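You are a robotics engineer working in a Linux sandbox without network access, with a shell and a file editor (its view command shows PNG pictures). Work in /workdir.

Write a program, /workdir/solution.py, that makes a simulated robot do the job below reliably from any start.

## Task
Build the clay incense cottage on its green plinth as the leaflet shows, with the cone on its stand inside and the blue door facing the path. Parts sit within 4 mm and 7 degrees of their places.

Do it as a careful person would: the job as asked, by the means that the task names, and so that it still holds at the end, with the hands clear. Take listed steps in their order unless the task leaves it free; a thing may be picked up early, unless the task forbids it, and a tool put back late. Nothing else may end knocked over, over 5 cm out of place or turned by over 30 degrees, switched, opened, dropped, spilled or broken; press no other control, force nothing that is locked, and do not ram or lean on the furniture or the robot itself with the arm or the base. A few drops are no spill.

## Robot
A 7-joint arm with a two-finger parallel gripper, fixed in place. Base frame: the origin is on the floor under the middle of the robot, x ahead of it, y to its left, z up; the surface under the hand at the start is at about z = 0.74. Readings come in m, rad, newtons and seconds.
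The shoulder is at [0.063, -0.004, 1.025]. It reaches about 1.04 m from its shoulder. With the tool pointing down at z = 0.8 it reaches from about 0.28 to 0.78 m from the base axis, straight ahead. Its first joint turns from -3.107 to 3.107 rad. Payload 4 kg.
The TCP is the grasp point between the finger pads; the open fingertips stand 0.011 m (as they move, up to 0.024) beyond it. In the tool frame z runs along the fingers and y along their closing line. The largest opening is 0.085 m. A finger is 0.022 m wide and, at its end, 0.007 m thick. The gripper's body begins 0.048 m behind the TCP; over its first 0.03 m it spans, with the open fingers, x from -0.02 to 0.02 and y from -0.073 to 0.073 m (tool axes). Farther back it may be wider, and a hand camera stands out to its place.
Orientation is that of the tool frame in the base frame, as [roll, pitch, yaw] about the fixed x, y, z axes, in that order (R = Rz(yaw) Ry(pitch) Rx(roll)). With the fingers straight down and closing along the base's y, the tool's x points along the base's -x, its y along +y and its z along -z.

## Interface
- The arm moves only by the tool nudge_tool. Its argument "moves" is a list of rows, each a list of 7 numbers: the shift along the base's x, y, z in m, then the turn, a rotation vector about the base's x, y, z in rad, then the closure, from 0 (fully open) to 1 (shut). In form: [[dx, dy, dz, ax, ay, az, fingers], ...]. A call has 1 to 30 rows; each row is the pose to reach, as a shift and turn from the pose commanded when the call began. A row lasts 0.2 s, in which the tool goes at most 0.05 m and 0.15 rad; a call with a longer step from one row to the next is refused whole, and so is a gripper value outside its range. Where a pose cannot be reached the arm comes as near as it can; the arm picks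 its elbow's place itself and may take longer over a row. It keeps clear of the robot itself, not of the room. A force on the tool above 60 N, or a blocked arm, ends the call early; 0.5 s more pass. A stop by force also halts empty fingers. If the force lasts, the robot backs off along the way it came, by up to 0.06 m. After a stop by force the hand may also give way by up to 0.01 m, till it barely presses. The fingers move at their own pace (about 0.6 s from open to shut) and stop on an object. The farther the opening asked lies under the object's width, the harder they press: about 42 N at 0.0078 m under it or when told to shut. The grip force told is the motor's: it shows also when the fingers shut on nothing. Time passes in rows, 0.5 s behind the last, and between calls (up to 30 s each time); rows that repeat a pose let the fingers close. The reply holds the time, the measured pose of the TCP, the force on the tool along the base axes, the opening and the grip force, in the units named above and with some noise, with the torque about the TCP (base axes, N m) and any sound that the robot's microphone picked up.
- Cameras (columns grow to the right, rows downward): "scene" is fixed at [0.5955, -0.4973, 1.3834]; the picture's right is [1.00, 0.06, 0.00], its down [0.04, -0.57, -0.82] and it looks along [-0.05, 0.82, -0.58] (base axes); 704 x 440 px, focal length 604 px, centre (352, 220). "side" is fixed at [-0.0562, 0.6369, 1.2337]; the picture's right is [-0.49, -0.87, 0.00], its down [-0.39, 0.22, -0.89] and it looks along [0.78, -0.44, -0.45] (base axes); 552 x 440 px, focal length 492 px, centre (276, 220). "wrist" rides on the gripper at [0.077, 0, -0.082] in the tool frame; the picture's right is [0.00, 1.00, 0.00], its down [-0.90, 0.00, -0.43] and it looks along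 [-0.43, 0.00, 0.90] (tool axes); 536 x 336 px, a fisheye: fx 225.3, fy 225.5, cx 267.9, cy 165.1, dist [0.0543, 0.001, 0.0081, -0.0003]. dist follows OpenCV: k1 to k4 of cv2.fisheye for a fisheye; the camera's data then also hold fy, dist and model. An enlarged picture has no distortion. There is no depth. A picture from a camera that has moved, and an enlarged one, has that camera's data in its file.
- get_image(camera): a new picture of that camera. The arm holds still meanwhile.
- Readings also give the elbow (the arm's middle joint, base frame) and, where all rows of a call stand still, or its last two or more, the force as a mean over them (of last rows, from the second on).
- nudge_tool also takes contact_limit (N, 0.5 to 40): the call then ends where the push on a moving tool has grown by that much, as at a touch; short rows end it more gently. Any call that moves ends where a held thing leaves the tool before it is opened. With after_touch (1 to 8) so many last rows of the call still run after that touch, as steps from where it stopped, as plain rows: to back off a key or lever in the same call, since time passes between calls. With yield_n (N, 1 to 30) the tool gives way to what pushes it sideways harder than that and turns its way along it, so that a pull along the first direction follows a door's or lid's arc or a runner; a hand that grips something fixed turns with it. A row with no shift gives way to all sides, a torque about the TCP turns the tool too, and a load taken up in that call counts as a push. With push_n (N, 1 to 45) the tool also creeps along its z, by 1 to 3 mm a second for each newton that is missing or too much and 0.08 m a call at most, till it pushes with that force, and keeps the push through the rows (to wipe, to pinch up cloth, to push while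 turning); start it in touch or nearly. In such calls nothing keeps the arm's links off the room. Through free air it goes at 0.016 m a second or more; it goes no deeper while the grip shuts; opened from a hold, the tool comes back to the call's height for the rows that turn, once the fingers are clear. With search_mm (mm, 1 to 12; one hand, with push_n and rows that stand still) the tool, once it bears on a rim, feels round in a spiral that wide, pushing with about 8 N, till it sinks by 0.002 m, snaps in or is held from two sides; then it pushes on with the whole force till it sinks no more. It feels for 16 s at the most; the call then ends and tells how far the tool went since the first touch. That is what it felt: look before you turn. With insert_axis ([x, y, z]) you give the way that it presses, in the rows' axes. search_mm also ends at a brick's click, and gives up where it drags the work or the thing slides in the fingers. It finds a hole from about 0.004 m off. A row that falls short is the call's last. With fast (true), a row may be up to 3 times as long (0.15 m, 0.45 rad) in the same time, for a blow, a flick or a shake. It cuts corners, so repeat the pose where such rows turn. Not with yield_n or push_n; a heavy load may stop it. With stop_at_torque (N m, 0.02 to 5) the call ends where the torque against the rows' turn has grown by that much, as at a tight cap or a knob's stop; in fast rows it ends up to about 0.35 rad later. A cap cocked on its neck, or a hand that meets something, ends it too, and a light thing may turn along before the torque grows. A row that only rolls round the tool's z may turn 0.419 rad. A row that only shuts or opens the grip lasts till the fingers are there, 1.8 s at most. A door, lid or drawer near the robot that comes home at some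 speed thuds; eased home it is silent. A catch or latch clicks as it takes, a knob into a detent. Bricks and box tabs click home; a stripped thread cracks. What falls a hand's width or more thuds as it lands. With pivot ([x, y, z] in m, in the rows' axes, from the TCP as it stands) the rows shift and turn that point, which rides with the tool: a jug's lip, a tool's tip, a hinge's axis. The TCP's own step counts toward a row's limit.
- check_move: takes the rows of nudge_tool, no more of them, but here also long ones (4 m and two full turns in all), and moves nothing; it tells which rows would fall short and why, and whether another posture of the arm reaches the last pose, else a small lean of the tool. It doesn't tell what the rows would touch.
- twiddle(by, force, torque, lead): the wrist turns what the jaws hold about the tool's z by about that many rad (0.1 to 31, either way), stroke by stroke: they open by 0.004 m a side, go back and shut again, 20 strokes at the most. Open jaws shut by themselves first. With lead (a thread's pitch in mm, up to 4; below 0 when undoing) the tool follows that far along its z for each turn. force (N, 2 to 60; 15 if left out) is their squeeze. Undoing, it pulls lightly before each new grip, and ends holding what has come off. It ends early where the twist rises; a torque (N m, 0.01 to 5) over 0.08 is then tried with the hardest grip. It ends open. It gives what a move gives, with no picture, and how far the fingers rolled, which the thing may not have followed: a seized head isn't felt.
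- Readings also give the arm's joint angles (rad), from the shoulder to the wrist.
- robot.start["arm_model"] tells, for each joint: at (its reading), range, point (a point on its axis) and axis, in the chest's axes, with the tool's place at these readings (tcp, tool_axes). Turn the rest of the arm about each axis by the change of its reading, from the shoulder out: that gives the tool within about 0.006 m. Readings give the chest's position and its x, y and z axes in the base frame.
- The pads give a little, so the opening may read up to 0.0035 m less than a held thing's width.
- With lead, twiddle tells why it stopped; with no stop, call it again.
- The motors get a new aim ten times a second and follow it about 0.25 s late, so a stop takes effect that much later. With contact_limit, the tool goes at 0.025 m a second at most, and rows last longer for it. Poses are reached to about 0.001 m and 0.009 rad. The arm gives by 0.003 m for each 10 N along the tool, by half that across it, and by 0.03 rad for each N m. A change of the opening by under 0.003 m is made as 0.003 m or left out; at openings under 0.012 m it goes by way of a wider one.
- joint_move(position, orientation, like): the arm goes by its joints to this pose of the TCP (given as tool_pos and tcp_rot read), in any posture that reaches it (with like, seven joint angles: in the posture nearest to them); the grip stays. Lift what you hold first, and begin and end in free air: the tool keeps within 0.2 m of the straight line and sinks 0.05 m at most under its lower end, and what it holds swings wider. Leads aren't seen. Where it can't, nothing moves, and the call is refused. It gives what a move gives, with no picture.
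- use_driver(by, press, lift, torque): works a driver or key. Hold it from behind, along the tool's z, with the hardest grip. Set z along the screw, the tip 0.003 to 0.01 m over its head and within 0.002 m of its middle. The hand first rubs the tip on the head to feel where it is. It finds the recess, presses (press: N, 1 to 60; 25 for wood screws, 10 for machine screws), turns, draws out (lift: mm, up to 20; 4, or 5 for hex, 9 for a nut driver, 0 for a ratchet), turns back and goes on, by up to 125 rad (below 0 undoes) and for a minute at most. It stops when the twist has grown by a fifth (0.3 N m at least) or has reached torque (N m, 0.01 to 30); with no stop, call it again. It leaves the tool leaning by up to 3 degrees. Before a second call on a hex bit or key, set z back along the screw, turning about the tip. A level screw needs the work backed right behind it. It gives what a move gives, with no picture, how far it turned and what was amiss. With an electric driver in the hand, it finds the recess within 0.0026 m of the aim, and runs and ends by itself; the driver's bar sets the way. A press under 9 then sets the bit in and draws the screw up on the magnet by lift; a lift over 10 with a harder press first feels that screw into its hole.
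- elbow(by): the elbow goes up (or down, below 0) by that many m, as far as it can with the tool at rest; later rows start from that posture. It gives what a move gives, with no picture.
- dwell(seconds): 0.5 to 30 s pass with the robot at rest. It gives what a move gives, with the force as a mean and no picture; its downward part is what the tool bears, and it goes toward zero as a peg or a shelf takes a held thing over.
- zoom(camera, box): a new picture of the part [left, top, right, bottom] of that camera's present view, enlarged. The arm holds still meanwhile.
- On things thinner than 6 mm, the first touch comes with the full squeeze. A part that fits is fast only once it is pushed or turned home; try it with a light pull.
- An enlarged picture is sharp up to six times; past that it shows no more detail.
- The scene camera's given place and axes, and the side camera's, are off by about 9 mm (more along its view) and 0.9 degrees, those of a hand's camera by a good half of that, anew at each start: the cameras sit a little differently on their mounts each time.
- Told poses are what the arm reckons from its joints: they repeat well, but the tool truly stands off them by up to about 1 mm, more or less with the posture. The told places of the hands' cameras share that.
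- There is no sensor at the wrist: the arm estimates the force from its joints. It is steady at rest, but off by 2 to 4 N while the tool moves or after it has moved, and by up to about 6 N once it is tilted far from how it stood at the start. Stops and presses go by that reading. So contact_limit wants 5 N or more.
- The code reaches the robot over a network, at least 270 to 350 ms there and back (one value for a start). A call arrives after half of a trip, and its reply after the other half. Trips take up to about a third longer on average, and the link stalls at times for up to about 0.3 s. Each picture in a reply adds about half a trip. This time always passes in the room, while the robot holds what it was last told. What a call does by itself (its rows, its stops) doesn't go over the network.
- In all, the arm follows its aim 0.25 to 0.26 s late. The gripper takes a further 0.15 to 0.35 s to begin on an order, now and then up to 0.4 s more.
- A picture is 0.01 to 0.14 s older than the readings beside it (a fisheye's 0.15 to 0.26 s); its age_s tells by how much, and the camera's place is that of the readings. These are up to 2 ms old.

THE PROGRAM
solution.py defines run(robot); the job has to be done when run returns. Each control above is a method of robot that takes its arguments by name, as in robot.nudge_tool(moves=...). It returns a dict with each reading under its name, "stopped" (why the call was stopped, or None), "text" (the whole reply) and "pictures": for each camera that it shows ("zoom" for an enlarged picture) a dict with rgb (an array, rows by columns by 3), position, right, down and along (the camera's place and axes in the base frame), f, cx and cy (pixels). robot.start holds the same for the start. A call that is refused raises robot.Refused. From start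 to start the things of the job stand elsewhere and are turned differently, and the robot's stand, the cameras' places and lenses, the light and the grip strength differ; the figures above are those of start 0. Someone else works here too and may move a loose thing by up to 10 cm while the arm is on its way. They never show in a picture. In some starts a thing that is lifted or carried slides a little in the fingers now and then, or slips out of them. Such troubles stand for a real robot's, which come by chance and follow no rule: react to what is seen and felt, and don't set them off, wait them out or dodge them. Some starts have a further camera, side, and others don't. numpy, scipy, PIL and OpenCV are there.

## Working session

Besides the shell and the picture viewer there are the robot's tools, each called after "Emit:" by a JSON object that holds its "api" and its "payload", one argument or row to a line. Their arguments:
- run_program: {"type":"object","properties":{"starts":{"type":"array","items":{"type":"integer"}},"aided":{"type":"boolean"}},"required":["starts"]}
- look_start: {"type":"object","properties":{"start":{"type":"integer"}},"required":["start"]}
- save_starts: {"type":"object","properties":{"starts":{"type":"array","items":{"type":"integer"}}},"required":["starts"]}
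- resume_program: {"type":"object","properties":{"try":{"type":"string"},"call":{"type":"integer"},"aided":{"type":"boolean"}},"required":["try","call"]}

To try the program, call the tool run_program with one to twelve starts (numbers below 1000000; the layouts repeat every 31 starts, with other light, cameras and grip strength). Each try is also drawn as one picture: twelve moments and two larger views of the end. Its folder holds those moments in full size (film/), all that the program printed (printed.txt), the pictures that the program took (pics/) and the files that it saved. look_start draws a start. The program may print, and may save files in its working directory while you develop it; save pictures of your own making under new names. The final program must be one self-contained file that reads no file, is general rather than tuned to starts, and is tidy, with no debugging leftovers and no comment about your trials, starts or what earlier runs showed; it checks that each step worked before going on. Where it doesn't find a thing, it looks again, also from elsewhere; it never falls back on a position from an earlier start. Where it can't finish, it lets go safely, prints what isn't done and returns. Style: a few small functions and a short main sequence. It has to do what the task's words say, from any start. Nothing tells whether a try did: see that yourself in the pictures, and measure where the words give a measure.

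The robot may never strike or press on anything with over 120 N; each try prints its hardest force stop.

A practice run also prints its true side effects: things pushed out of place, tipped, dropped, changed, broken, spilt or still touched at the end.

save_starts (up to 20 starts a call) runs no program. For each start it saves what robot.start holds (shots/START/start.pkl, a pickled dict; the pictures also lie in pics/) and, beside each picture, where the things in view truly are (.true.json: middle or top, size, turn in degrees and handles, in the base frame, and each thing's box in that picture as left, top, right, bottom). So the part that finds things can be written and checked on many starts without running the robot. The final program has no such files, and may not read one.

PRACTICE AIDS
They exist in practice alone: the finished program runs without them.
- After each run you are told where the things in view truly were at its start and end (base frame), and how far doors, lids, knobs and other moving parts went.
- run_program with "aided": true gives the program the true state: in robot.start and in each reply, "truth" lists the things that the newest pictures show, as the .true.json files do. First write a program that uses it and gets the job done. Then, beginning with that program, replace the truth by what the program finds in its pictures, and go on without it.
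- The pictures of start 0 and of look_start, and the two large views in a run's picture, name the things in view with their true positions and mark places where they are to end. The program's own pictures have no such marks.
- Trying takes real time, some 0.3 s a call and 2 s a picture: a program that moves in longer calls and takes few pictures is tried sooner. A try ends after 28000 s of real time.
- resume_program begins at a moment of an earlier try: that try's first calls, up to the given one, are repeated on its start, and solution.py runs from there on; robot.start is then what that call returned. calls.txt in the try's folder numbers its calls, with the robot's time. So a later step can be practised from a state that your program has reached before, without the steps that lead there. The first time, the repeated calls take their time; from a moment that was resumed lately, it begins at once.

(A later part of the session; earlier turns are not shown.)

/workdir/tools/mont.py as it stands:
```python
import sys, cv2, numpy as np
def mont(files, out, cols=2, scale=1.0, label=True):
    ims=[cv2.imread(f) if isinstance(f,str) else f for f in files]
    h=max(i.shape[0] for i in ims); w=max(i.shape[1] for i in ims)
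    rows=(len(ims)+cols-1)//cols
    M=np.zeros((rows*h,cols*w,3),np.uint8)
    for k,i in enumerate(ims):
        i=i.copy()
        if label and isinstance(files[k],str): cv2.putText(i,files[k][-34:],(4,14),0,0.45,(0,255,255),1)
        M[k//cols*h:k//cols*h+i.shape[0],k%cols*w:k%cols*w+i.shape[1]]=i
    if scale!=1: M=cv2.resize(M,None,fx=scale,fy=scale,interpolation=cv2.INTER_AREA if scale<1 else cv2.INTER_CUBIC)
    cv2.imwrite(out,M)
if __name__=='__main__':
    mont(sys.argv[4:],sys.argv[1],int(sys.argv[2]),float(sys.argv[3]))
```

View /workdir/tmp/a.png

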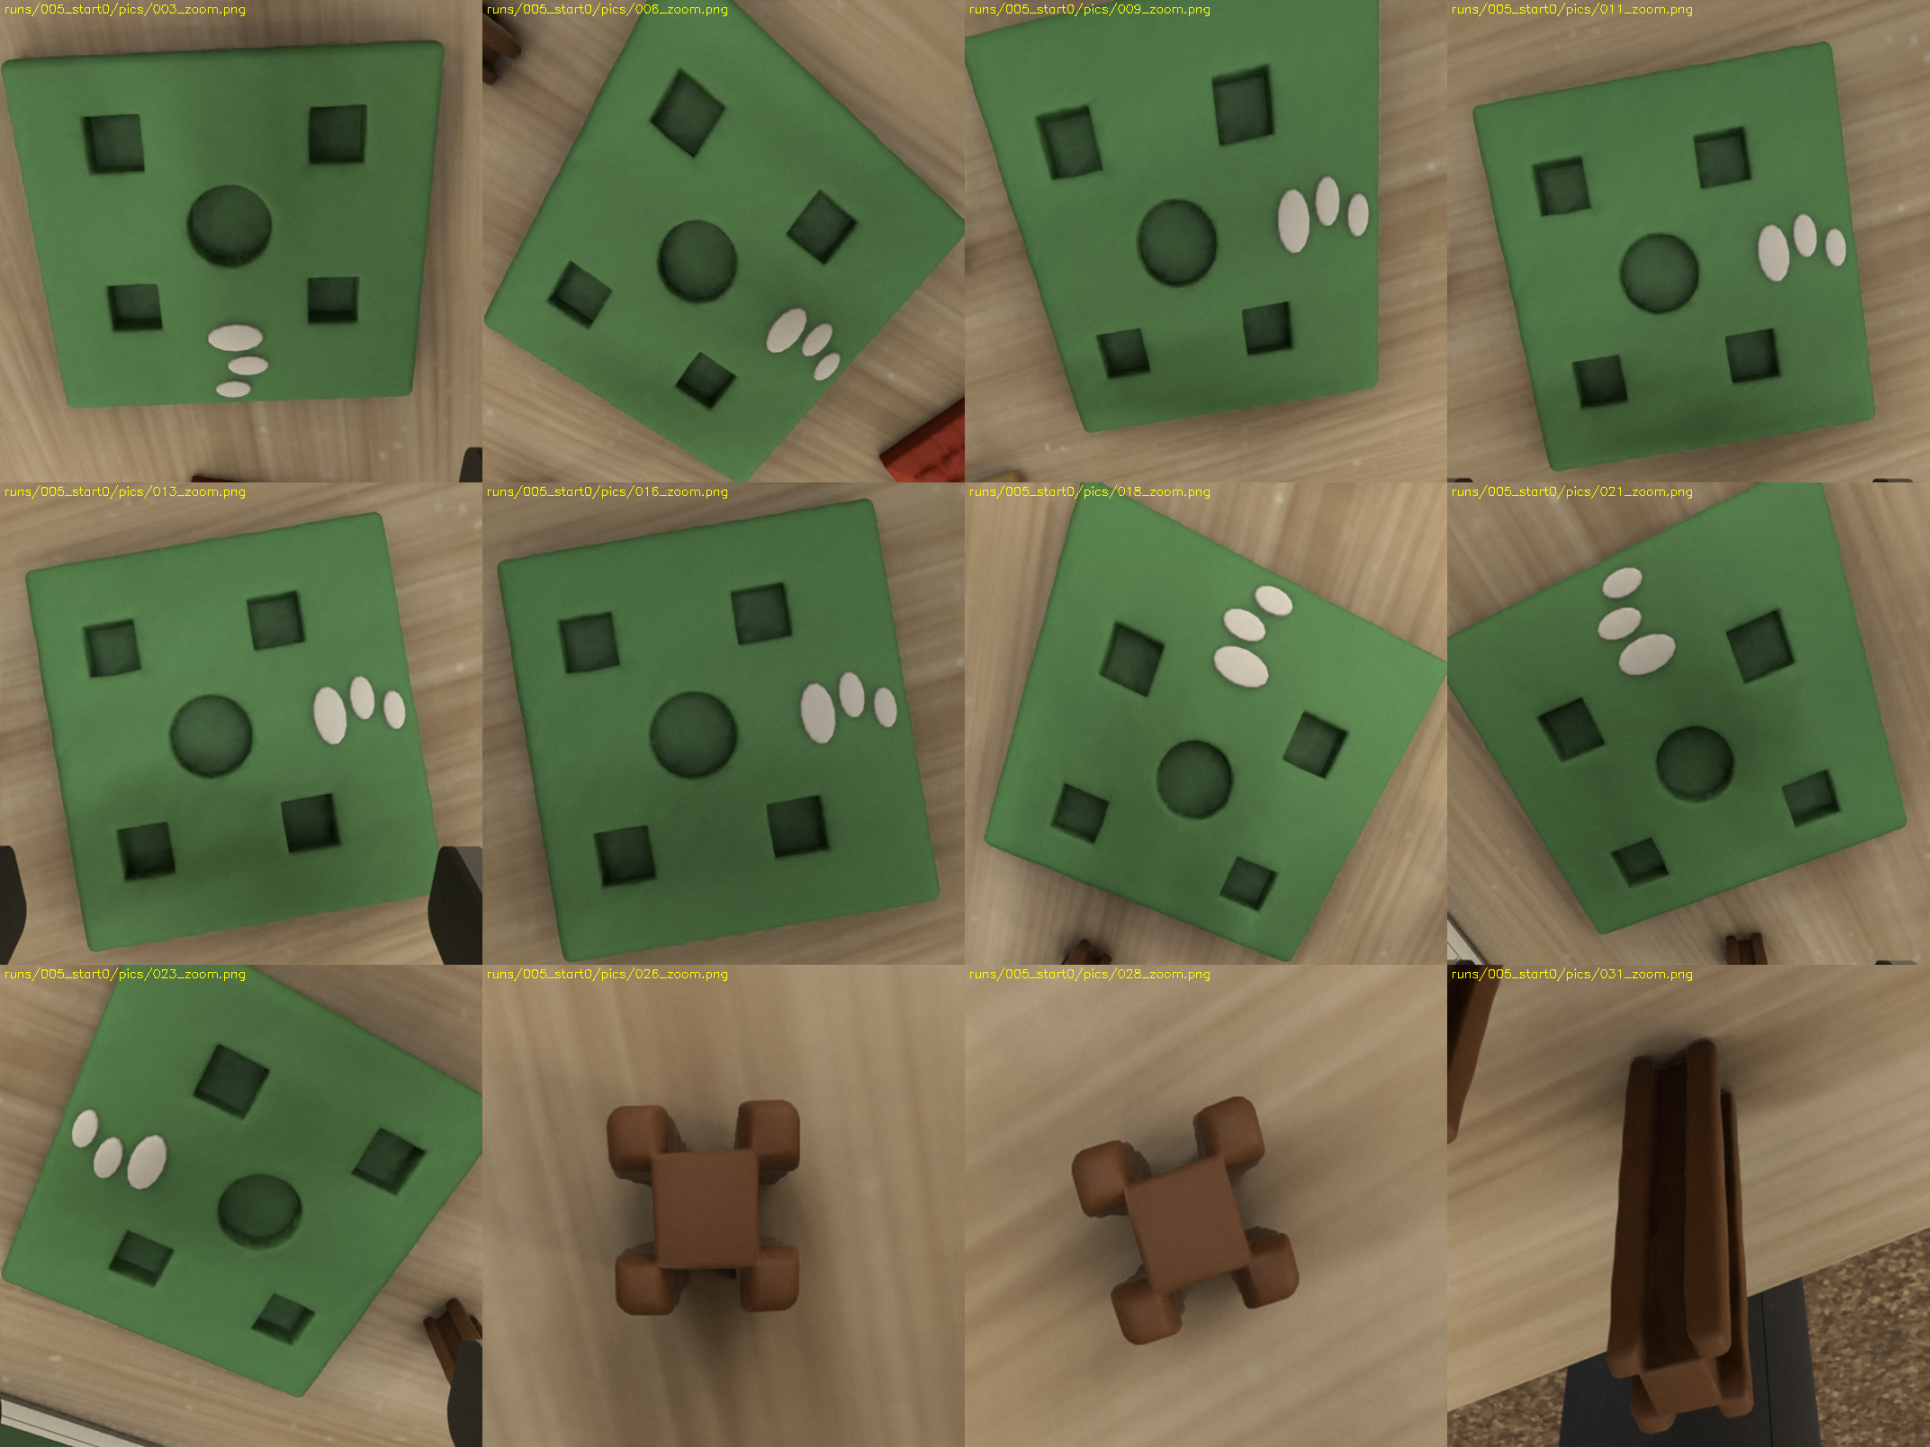

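View /workdir/tmp/b.png

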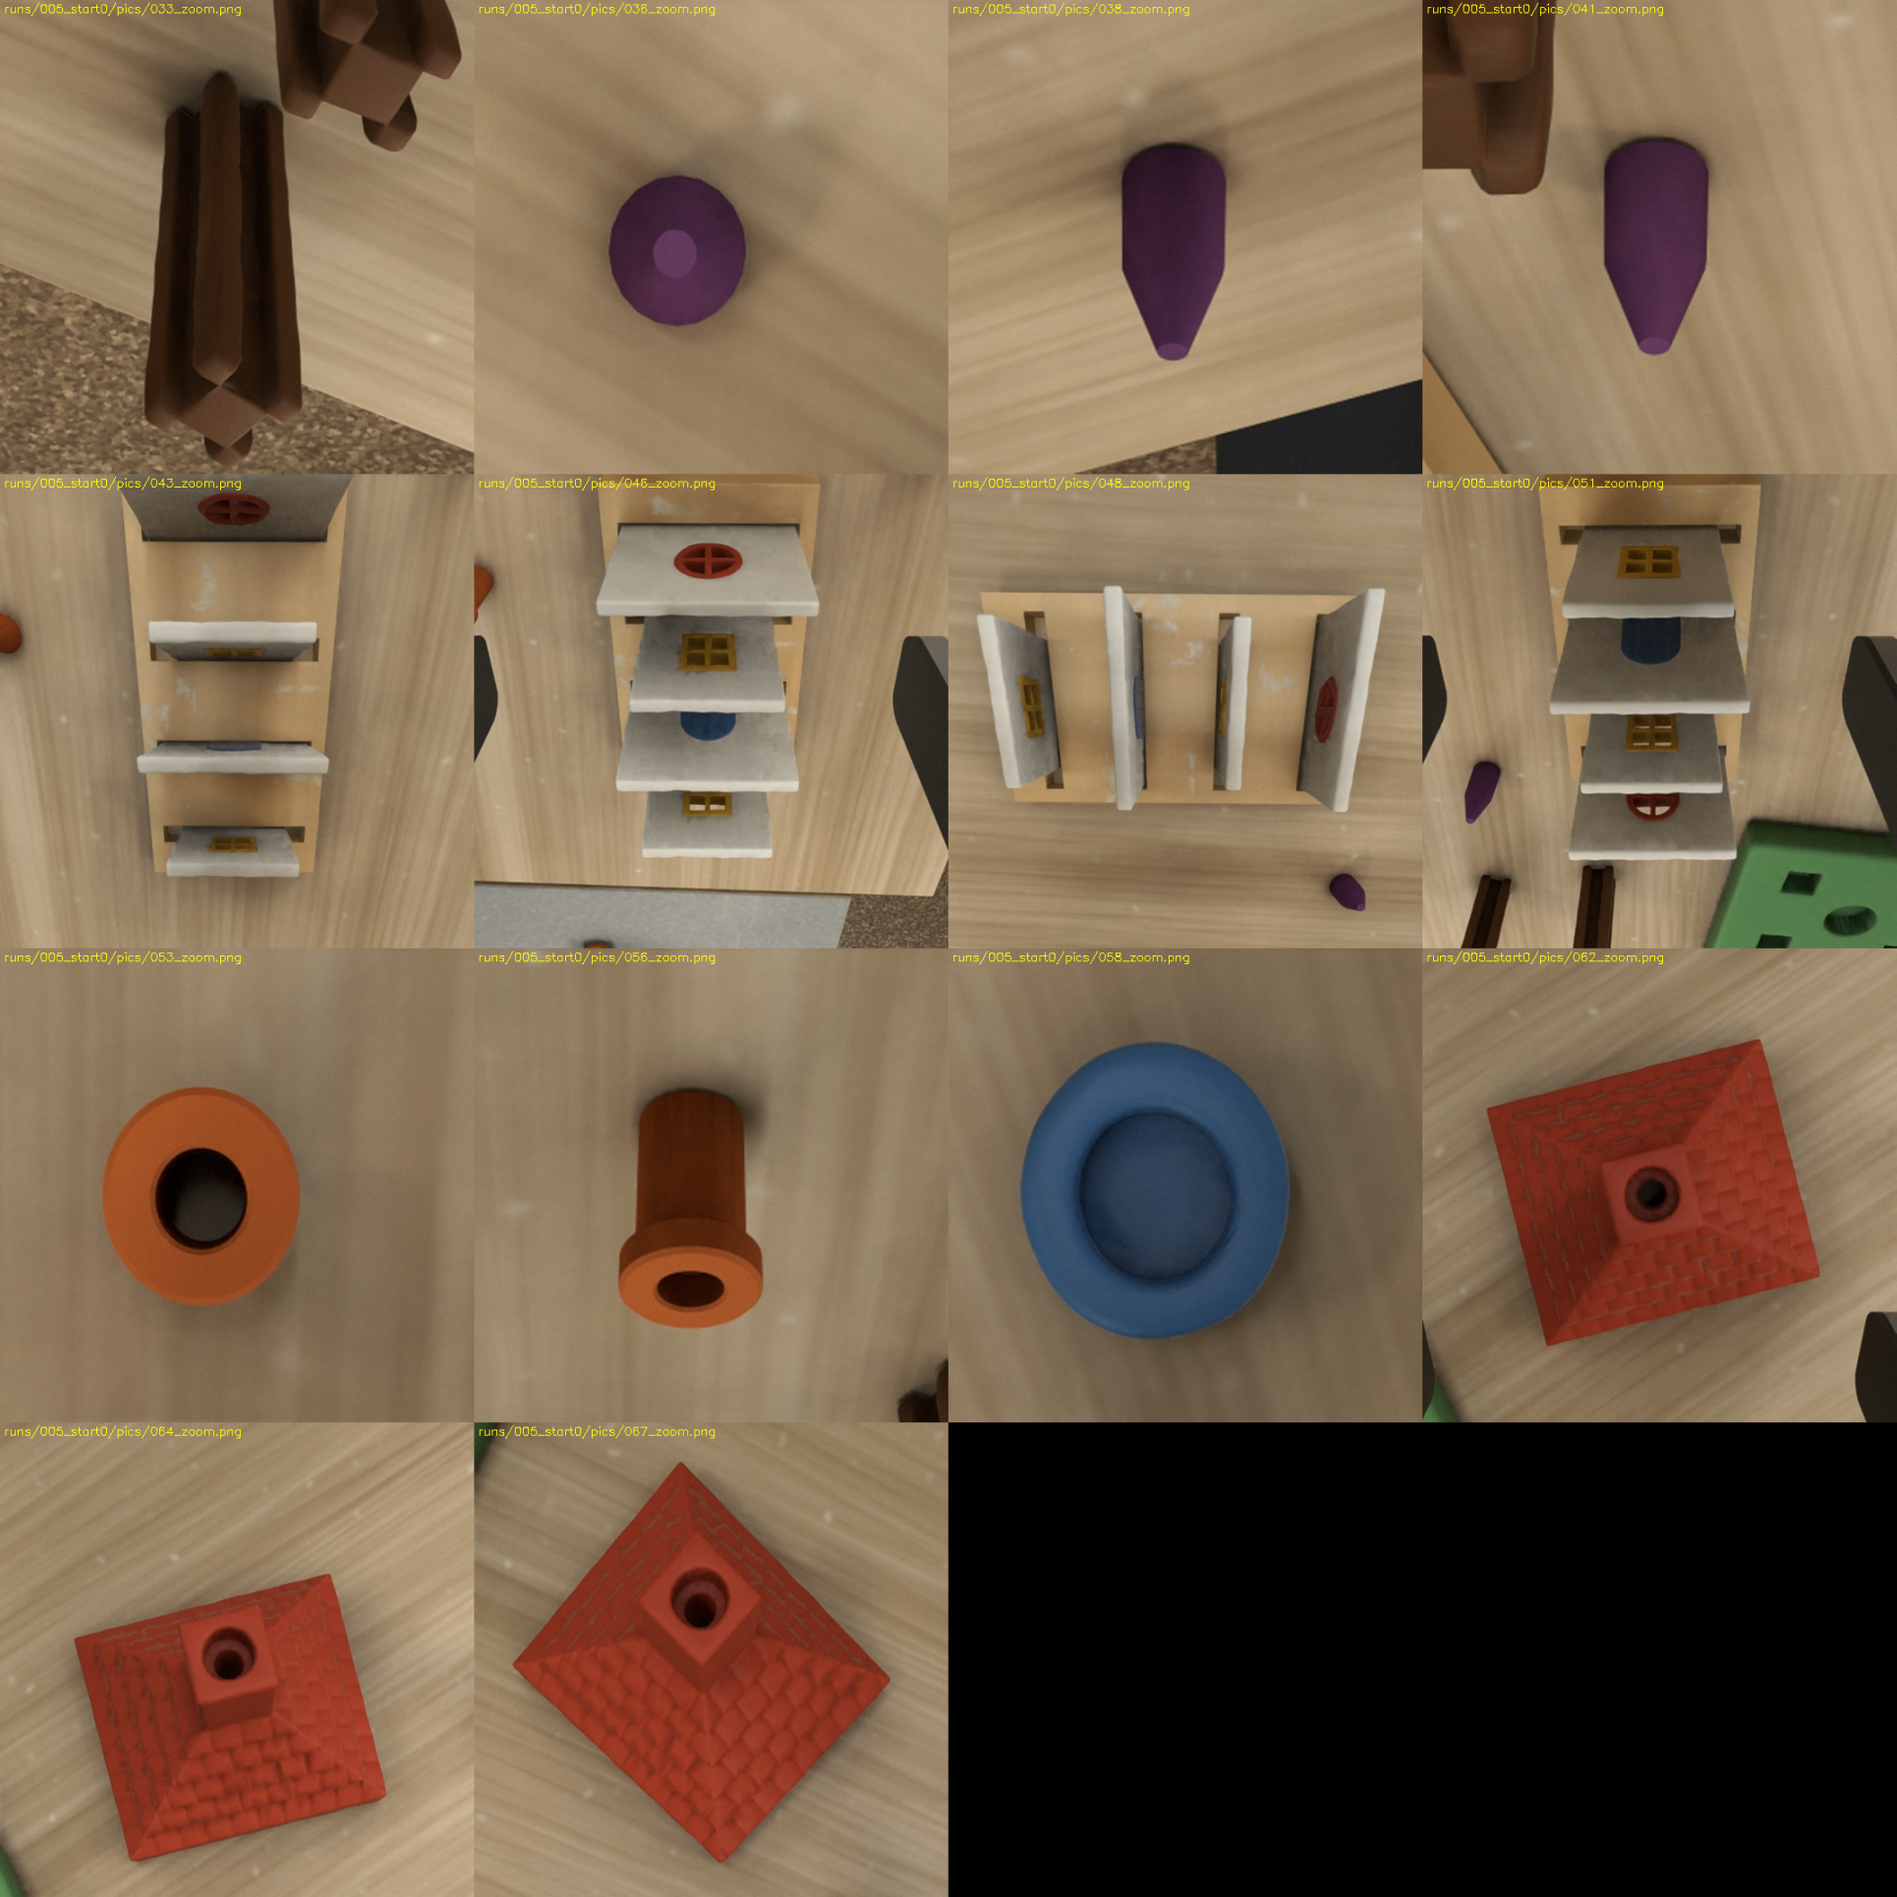

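```bash
cd /workdir; cat > tools/cal0.py <<'E'
import pickle, numpy as np, cv2
from scipy.spatial.transform import Rotation as Rot
from scipy.optimize import least_squares
from scipy.ndimage import map_coordinates, gaussian_filter
np.set_printoptions(precision=4,suppress=True,linewidth=200)
D=pickle.load(open('runs/005_start0/data.pkl','rb'))
S=[s for s in D['shots'] if s['tag']=='plinth']
def campose(s,c):
    p=s['pic']; R=np.column_stack([p['right'],p['down'],p['along']])
    U,_,V=np.linalg.svd(R); R=U@V
    return p['position']+R@c[:3], R@Rot.from_rotvec(c[3:6]).as_matrix()
def proj(s,c,X):
    t,R=campose(s,c); v=(X-t)@R; p=s['pic']
    return v[...,:2]/v[...,2:]*p['f']*(1+(c[6] if len(c)>6 else 0))+[p['cx']-.5,p['cy']-.5]
def model(g):
    ax,ay,h,r,oy=g
    P=[];N=[]
    t=np.linspace(-.7,.7,7)
    for sx in(-1,1):
        for sy in(-1,1):
            for n in ([1,0],[0,1],[-1,0],[0,-1]):
                n=np.array(n); P+=[np.array([sx*ax,sy*ay+oy])+h*n+h*k*np.array([-n[1],n[0]]) for k in t]; N+=[n]*len(t)
    for a in np.linspace(0,2*np.pi,32,endpoint=False):
        n=np.array([np.cos(a),np.sin(a)]); P.append(r*n+[0,oy]); N.append(n)
    return np.c_[P,np.zeros(len(P))],np.c_[N,np.zeros(len(P))]
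def world(x,P): return P@Rot.from_euler('z',x[3]).as_matrix().T+x[:3]
if __name__=='__main__':
    c=np.zeros(7); x=np.array([0.669,0.311,0.76,np.radians(38)]); g=np.array([.041,.033,.011,.017,0.005])
    x[:3]=world(x,np.array([[0,0.005,0]]))[0]; g[4]=0
    for it,W in enumerate([30,25,12,6,4,4]):
        P,N=model(g); obs=[]
        for s in S:
            im=gaussian_filter(np.log(s['pic']['rgb'][...,1]+10.),0.8)
            u=proj(s,c,world(x,P)); n=proj(s,c,world(x,P+N*1e-4))-u
            tg=proj(s,c,world(x,P+np.cross([0,0,1],N)*1e-4))-u; tg/=np.linalg.norm(tg,axis=1)[:,None]
            nn=np.c_[tg[:,1],-tg[:,0]]; nn*=np.sign((nn*n).sum(1))[:,None]
            k=np.arange(-W,W+.1,.25); q=u[:,None]+nn[:,None]*k[None,:,None]
            pr=map_coordinates(im,[q[...,1],q[...,0]],order=1,mode='nearest')
            pr=np.exp(pr)
            gr=np.gradient(gaussian_filter(pr,(0,2)),axis=1); j=gr.argmax(1)
            obs.append((u+nn*k[j][:,None],nn))
        def res(v):
            cc=v[:7].copy(); 
            P,N=model(np.r_[v[11:15],0] if it>1 else g)
            return np.concatenate([((proj(s,cc,world(v[7:11],P))-o)*n).sum(1) for s,(o,n) in zip(S,obs)]+[v[:3]/0.01,v[3:6]/0.02,v[6:7]/0.01,(v[11:15]-g[:4])/0.01])
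        sol=least_squares(res,np.r_[c,x,g[:4]],loss='soft_l1',f_scale=1,x_scale=0.001)
        c,x=sol.x[:7],sol.x[7:11]; g[:4]=sol.x[11:15]
        print(c,x[:3],np.degrees(x[3]),g*1000,np.median(abs(sol.fun)))
    P,N=model(g)
    for s,(o,n) in zip(S,obs):
        def r1(d): return ((proj(s,c,world(x+d,P))-o)*n).sum(1)
        q=least_squares(r1,np.zeros(4),loss='soft_l1',x_scale=0.001); print(q.x*1000,np.median(abs(q.fun)),s['q'])
    pickle.dump((c,x,g),open('tmp/cal0.pkl','wb'))
E
python3 tools/cal0.py
```

```text
[ 0.0034 -0.0027  0.0055 -0.0044 -0.0012 -0.0039  0.0123] [0.6617 0.318  0.7577] 38.673109416143774 [41. 33. 11. 17.  0.] 1.700143752317858
[ 0.0033 -0.0027  0.0049 -0.0046 -0.0012 -0.0041  0.015 ] [0.6617 0.318  0.7578] 38.64148242852504 [41. 33. 11. 17.  0.] 1.1335872171741415
[ 0.0033 -0.0016  0.0074 -0.     -0.0008 -0.0043 -0.007 ] [0.6618 0.3183 0.7562] 38.64687948603873 [42.0117 34.0037 10.6907 17.0267  0.    ] 0.3699116769660534
[ 0.0033 -0.0016  0.0073  0.0001 -0.0008 -0.0041 -0.0067] [0.6618 0.3183 0.7562] 38.63010116099292 [42.0086 34.0006 10.6926 17.03    0.    ] 0.2803006773852348
[ 0.0033 -0.0016  0.0073  0.0001 -0.0008 -0.0041 -0.0066] [0.6618 0.3183 0.7562] 38.6310773077611 [42.0068 33.9975 10.692  17.0291  0.    ] 0.25704587601762774
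[ 0.0032 -0.0016  0.0073  0.     -0.0008 -0.0041 -0.0066] [0.6618 0.3183 0.7562] 38.628530769394466 [42.0047 33.9959 10.6917 17.0284  0.    ] 0.25730143587150023
[ 0.1426 -0.0728  0.1311 -0.5361] 0.3161774574731898 [0.515, 1.059, 0.145, 0.534, -0.129, 1.552, 1.759]
[ 0.0787 -0.1954 -0.0204  0.8858] 0.2870056297456963 [0.531, 0.965, 0.318, 0.812, -0.265, 1.395, 1.004]
[ 0.0467  0.0728 -0.0582  0.1042] 0.25709387287560503 [0.691, 0.874, 0.496, 1.112, -0.4, 1.241, 0.274]
[-0.0346 -0.0131 -0.2089  0.123 ] 0.2541074076179114 [0.726, 0.717, 0.45, 1.478, -0.475, 0.74, 0.393]
[-0.1598  0.2563 -0.3972  0.931 ] 0.2808890444476583 [0.688, 0.709, 0.372, 1.562, -0.55, 0.508, 0.476]
[-0.0018  0.054   0.3299  0.0815] 0.26266456290826806 [0.761, 0.592, 0.497, 1.433, -0.461, 0.763, 0.374]
[ 0.1146  0.0321  0.105  -0.256 ] 0.23412073319991653 [0.871, 0.995, 0.775, 0.923, -0.56, 1.353, -0.782]
[ 0.0724 -0.1053  0.0501 -0.1432] 0.2476951522756352 [0.675, 1.147, 0.81, 0.524, -0.717, 1.614, -1.604]
[-0.325  -0.0372  0.1232 -0.8341] 0.2099259077684973 [0.717, 1.082, 0.925, 0.759, -0.782, 1.543, -2.135]
```

```bash
cd /workdir; sed -i 's#v\[6:7\]/0.01#v[6:7]/0.000001#' tools/cal0.py; python3 tools/cal0.py | tail -10
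cat > tools/rect.py <<'E'
import sys; sys.path.insert(0,'tools')
from cal0 import *
c,x,g=pickle.load(open('tmp/cal0.pkl','rb'))
def rect(s,o,ex,ey,hw,hh,res):
    a=np.arange(-hw,hw,res); b=np.arange(-hh,hh,res)
    X=o+a[None,:,None]*np.array(ex)+b[::-1][:,None,None]*np.array(ey)
    u=proj(s,c,X).astype(np.float32)
    im=cv2.remap(s['pic']['rgb'][...,::-1].copy(),u[...,0],u[...,1],cv2.INTER_CUBIC)
    return im,a,b[::-1]
def grid(im,a,b,step):
    im=cv2.convertScaleAbs(im,alpha=1.3)
    for v in np.arange(-200,200,step):
        i=int(round((v/1000-a[0])/(a[1]-a[0]))); j=int(round((v/1000-b[0])/(b[1]-b[0])))
        if 0<=i<im.shape[1]: im[::4,i]=(0,255,255); cv2.putText(im,str(v),(i,10),0,.35,(255,255,255))
        if 0<=j<im.shape[0]: im[j,::4]=(0,255,255); cv2.putText(im,str(v),(0,j),0,.35,(255,255,255))
    return im
if __name__=='__main__':
    R=Rot.from_euler('z',x[3]).as_matrix()
    im=grid(*rect(S[5],x[:3],R[:,0],R[:,1],.095,.095,.0002),10)
    cv2.imwrite('tmp/a.png',im)
E
python3 tools/rect.py
```

```text
[ 0.0033 -0.0018  0.0063 -0.0007 -0.001  -0.0042 -0.    ] [0.6619 0.3183 0.7563] 38.63501018730696 [41.9349 33.9384 10.6736 16.9989  0.    ] 0.26032658014593296
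[ 0.1599 -0.0991  0.0546 -0.5195] 0.33197184097205 [0.515, 1.059, 0.145, 0.534, -0.129, 1.552, 1.759]
[ 0.0947 -0.2072  0.1372  1.1665] 0.26664570608702365 [0.531, 0.965, 0.318, 0.812, -0.265, 1.395, 1.004]
[0.0785 0.0733 0.2042 0.0179] 0.27169609630697766 [0.691, 0.874, 0.496, 1.112, -0.4, 1.241, 0.274]
[-0.0462 -0.0144 -0.2508  0.1263] 0.2513222234090763 [0.726, 0.717, 0.45, 1.478, -0.475, 0.74, 0.393]
[-0.1156  0.2805 -0.4089  1.0604] 0.285591999391174 [0.688, 0.709, 0.372, 1.562, -0.55, 0.508, 0.476]
[-0.0294  0.0541 -0.1314  0.022 ] 0.28471190479597575 [0.761, 0.592, 0.497, 1.433, -0.461, 0.763, 0.374]
[ 0.0833  0.0545  0.1608 -0.3855] 0.22478782579306508 [0.871, 0.995, 0.775, 0.923, -0.56, 1.353, -0.782]
[ 0.0702 -0.1035  0.0813 -0.1573] 0.22351344730469874 [0.675, 1.147, 0.81, 0.524, -0.717, 1.614, -1.604]
[-0.3335 -0.0541  0.0525 -0.9646] 0.18354536205053118 [0.717, 1.082, 0.925, 0.759, -0.782, 1.543, -2.135]
```

View /workdir/tmp/a.png

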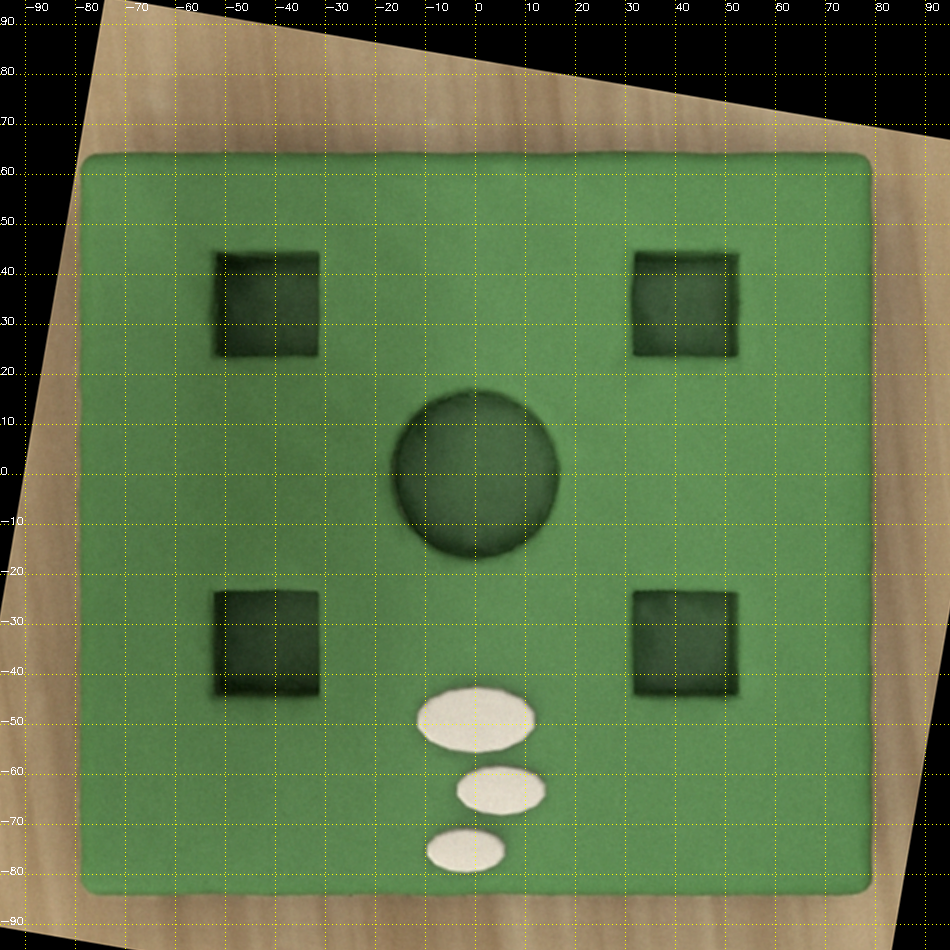

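```bash
cd /workdir; cat > tools/rect2.py <<'E'
import sys; sys.path.insert(0,'tools')
from rect import *
from mont import mont
A=D['shots']; T=D['truth']
def get(n,i=0): return [t for t in T if n in t['name']][i]
def by(tag): return [s for s in A if s['tag']==tag]
ims=[]
dz=-0.0017
def top(s,t,z,hw,step,res=None):
    R=Rot.from_euler('z',t['yaw'],degrees=True).as_matrix()
    ims.append(grid(*rect(s,np.r_[t['centre'][:2],z+dz],R[:,0],R[:,1],hw,hw,hw/240),step))
def side(s,t,hw,step,zc):
    o=np.r_[t['centre'][:2],0.74+dz+zc]; d=o-campose(s,c)[0]; ex=np.cross(d,[0,0,1]); ex/=np.linalg.norm(ex)
    ims.append(grid(*rect(s,o,ex,[0,0,1],hw,hw,hw/240),step))
top(by('post')[0],get('post',3),0.819,0.014,2)
top(by('cone')[0],get('cone'),0.741,0.012,2)
side(by('cone')[1],get('cone'),0.026,4,0.016)
top(by('chimney')[0],get('chimney'),0.77,0.014,2)
side(by('chimney')[1],get('chimney'),0.026,4,0.016)
top(by('stand')[0],get('stand'),0.764,0.02,2)
top(by('roof')[0],get('roof'),0.818,0.02,2)
top(by('roof')[0],get('roof'),0.75,0.07,10)
top(by('walls')[2],get('drying'),0.811,0.09,10)
mont(ims,'tmp/a.png',3)
E
python3 tools/rect2.py
```

```text
(no output)
```

View /workdir/tmp/a.png

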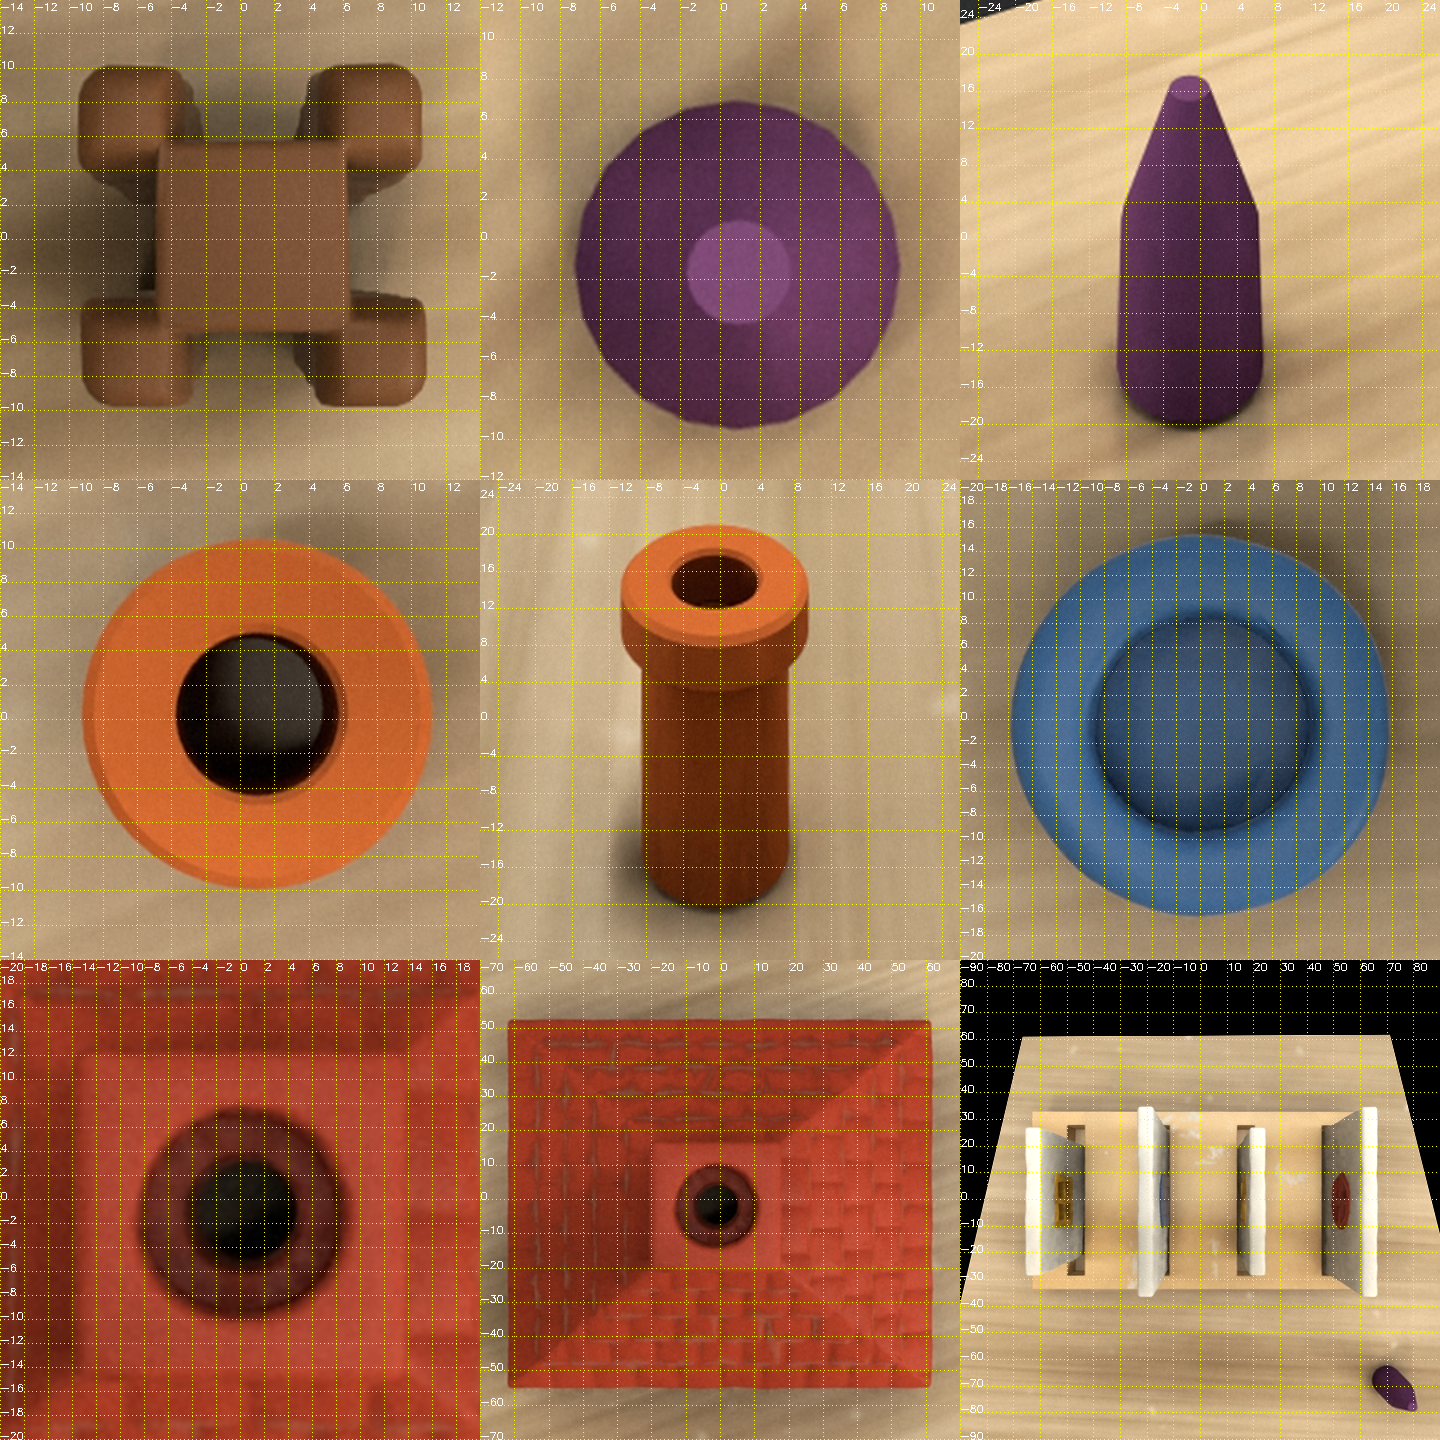

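```bash
cd /workdir; cat > tools/col.py <<'E'
import pickle, numpy as np, cv2, json
np.set_printoptions(precision=2,suppress=True,linewidth=200)
D=pickle.load(open('runs/005_start0/data.pkl','rb'))
def ch(rgb):
    v=np.log(cv2.GaussianBlur(rgb.astype(np.float32),(0,0),1.0)+8)
    return v[...,0]-v[...,1],v[...,2]-v[...,1],v.mean(2)
tags=['plinth','post','cone','walls','chimney','stand','roof']
P=[]
for t in tags:
    H=np.zeros((400,400)); C=np.zeros((400,400,3))
    for s in D['shots']:
        if s['tag']!=t: continue
        a,b,l=ch(s['pic']['rgb']); i=np.clip((b*-150+150).astype(int),0,399); j=np.clip((a*150+150).astype(int),0,399)
        np.add.at(H,(i,j),1); np.add.at(C,(i,j),s['pic']['rgb'][...,::-1].astype(float))
    im=np.where(H[...,None]>8,np.clip(C/np.maximum(H,1)[...,None]*1.3,0,255),255).astype(np.uint8)
    for v in np.arange(-1.5,1.6,.25):
        k=int(v*150+150)
        if 0<=k<400: im[k,::3]=128; im[::3,k]=128; cv2.putText(im,'%.2f'%v,(k,395),0,.3,(0,0,0)); cv2.putText(im,'%.2f'%-v,(0,k),0,.3,(0,0,0))
    cv2.putText(im,t,(300,20),0,.6,(0,0,0)); P.append(im)
import sys; sys.path.insert(0,'tools')
from mont import mont
mont(P,'tmp/a.png',4)
for s in list(range(20))+list(range(31,51)):
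    d=pickle.load(open(f'shots/{s}/start.pkl','rb')); rgb=d['pictures']['wrist']['rgb']
    a,b,l=ch(rgb); m=(l>4.6)&(a>0.05)&(a<.4)&(b<-.1)&(b>-.6)
    g=(a<-.15)&(b<-.15)&(l>3.8)
    hp=(rgb[...,1].astype(float)-cv2.GaussianBlur(rgb[...,1].astype(float),(0,0),1))
    print(s,np.array([np.median(x[m]) for x in (a,b,l)]),np.array([np.median(x[g]) for x in (a,b,l)]),np.median(abs(hp[m])).round(2),end=' | ' if s%2==0 else '\n')
E
python3 tools/col.py
```

```text
0 [ 0.14 -0.24  4.9 ] [-0.37 -0.48  4.56] 1.1 | 1 [ 0.12 -0.22  4.82] [-0.41 -0.44  4.74] 1.45
2 [ 0.15 -0.24  4.89] [-0.37 -0.47  4.52] 0.92 | 3 [ 0.14 -0.25  4.95] [-0.37 -0.48  4.59] 1.6
4 [ 0.18 -0.25  4.96] [-0.34 -0.48  4.7 ] 1.88 | 5 [ 0.13 -0.24  4.89] [-0.39 -0.48  4.58] 1.82
6 [ 0.15 -0.25  4.93] [-0.36 -0.49  4.65] 1.57 | 7 [ 0.18 -0.27  4.93] [-0.32 -0.5   4.71] 1.88
8 [ 0.14 -0.24  4.88] [-0.38 -0.48  4.48] 1.08 | 9 [ 0.19 -0.27  4.91] [-0.32 -0.51  4.64] 1.3
10 [ 0.16 -0.23  4.94] [-0.35 -0.47  4.68] 1.1 | 11 [ 0.18 -0.28  4.97] [-0.33 -0.53  4.63] 1.66
12 [ 0.16 -0.26  4.95] [-0.35 -0.5   4.66] 1.77 | 13 [ 0.16 -0.22  4.88] [-0.35 -0.46  4.48] 1.03
14 [ 0.17 -0.28  4.88] [-0.35 -0.51  4.55] 1.81 | 15 [ 0.16 -0.24  4.93] [-0.35 -0.48  4.65] 1.1
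16 [ 0.16 -0.25  4.96] [-0.35 -0.48  4.62] 0.97 | 17 [ 0.19 -0.27  4.91] [-0.32 -0.48  4.9 ] 1.91
18 [ 0.16 -0.24  4.95] [-0.36 -0.48  4.56] 1.7 | 19 [ 0.14 -0.24  4.97] [-0.36 -0.48  4.65] 1.24
31 [ 0.12 -0.21  4.91] [-0.39 -0.46  4.54] 1.35
32 [ 0.18 -0.28  4.93] [-0.34 -0.52  4.61] 1.48 | 33 [ 0.16 -0.26  4.87] [-0.36 -0.49  4.49] 1.62
34 [ 0.15 -0.24  4.96] [-0.37 -0.47  4.66] 2.23 | 35 [ 0.19 -0.26  4.89] [-0.32 -0.5   4.68] 1.39
36 [ 0.14 -0.24  4.9 ] [-0.32 -0.46  4.68] 1.69 | 37 [ 0.16 -0.27  4.73] [-0.35 -0.51  4.38] 0.94
38 [ 0.15 -0.25  4.89] [-0.37 -0.49  4.71] 1.68 | 39 [ 0.17 -0.24  4.91] [-0.32 -0.48  4.56] 2.02
40 [ 0.13 -0.22  4.82] [-0.38 -0.46  4.43] 1.23 | 41 [ 0.1  -0.19  4.89] [-0.42 -0.41  4.68] 1.3
42 [ 0.12 -0.2   4.9 ] [-0.4  -0.44  4.55] 1.29 | 43 [ 0.16 -0.26  4.89] [-0.33 -0.49  4.6 ] 1.12
44 [ 0.18 -0.24  4.9 ] [-0.32 -0.49  4.55] 1.09 | 45 [ 0.08 -0.21  4.93] [-0.43 -0.44  4.6 ] 1.05
46 [ 0.16 -0.26  4.87] [-0.33 -0.51  4.56] 1.59 | 47 [ 0.19 -0.25  4.86] [-0.32 -0.49  4.52] 1.36
48 [ 0.15 -0.24  4.94] [-0.36 -0.47  4.72] 1.7 | 49 [ 0.16 -0.26  4.95] [-0.36 -0.5   4.59] 1.33
50 [ 0.16 -0.23  4.96] [-0.36 -0.47  4.67] 1.09 | 
```

View /workdir/tmp/a.png

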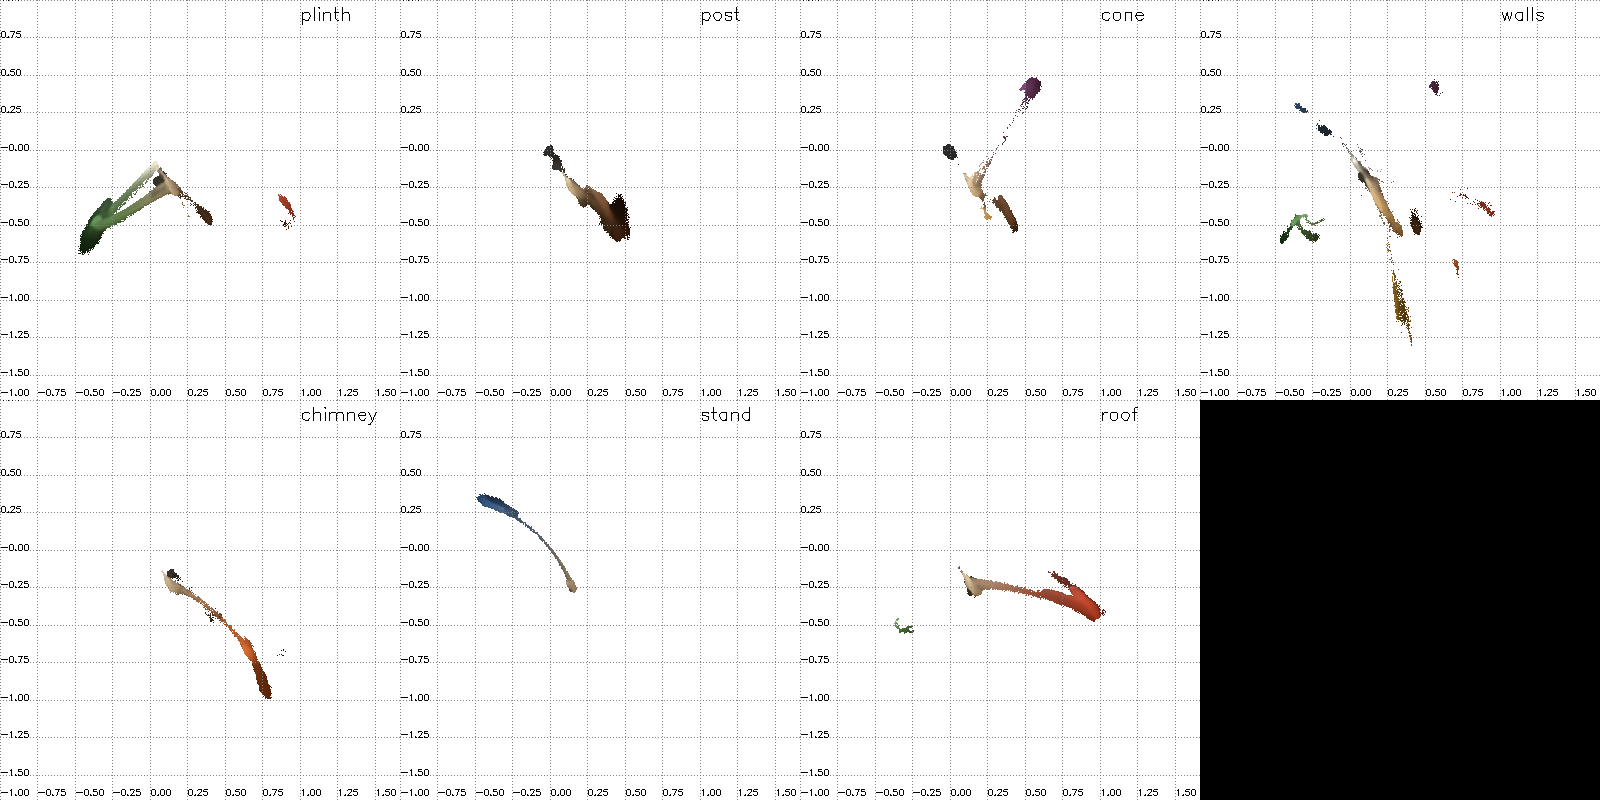

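```bash
cd /workdir; cat > tools/col2.py <<'E'
import pickle, numpy as np, cv2, json,sys
sys.path.insert(0,'tools')
from mont import mont
D=pickle.load(open('runs/005_start0/data.pkl','rb'))
def ch(rgb):
    v=np.log(cv2.GaussianBlur(rgb.astype(np.float32),(0,0),1.0)+8)
    return v[...,0]-v[...,1]-.14,v[...,2]-v[...,1]+.24,v.mean(2)-4.9
def show(x,lo,hi): return cv2.applyColorMap(np.clip((x-lo)/(hi-lo)*255,0,255).astype(np.uint8),cv2.COLORMAP_TURBO)
P=[]
S=[s for s in D['shots'] if s['tag']=='post']
for s in (S[0],S[2]):
    a,b,l=ch(s['pic']['rgb']); P+=[show(a,-.1,.4),show(a-.12*l,-.1,.4)]
S=[s for s in D['shots'] if s['tag']=='walls']
for s in (S[2],S[3]):
    a,b,l=ch(s['pic']['rgb']); P+=[show(b,-.25,.25),show(b-a+.1*l,-.25,.25)]
mont(P,'tmp/a.png',4,.8)
E
python3 tools/col2.py
```

```text
(no output)
```

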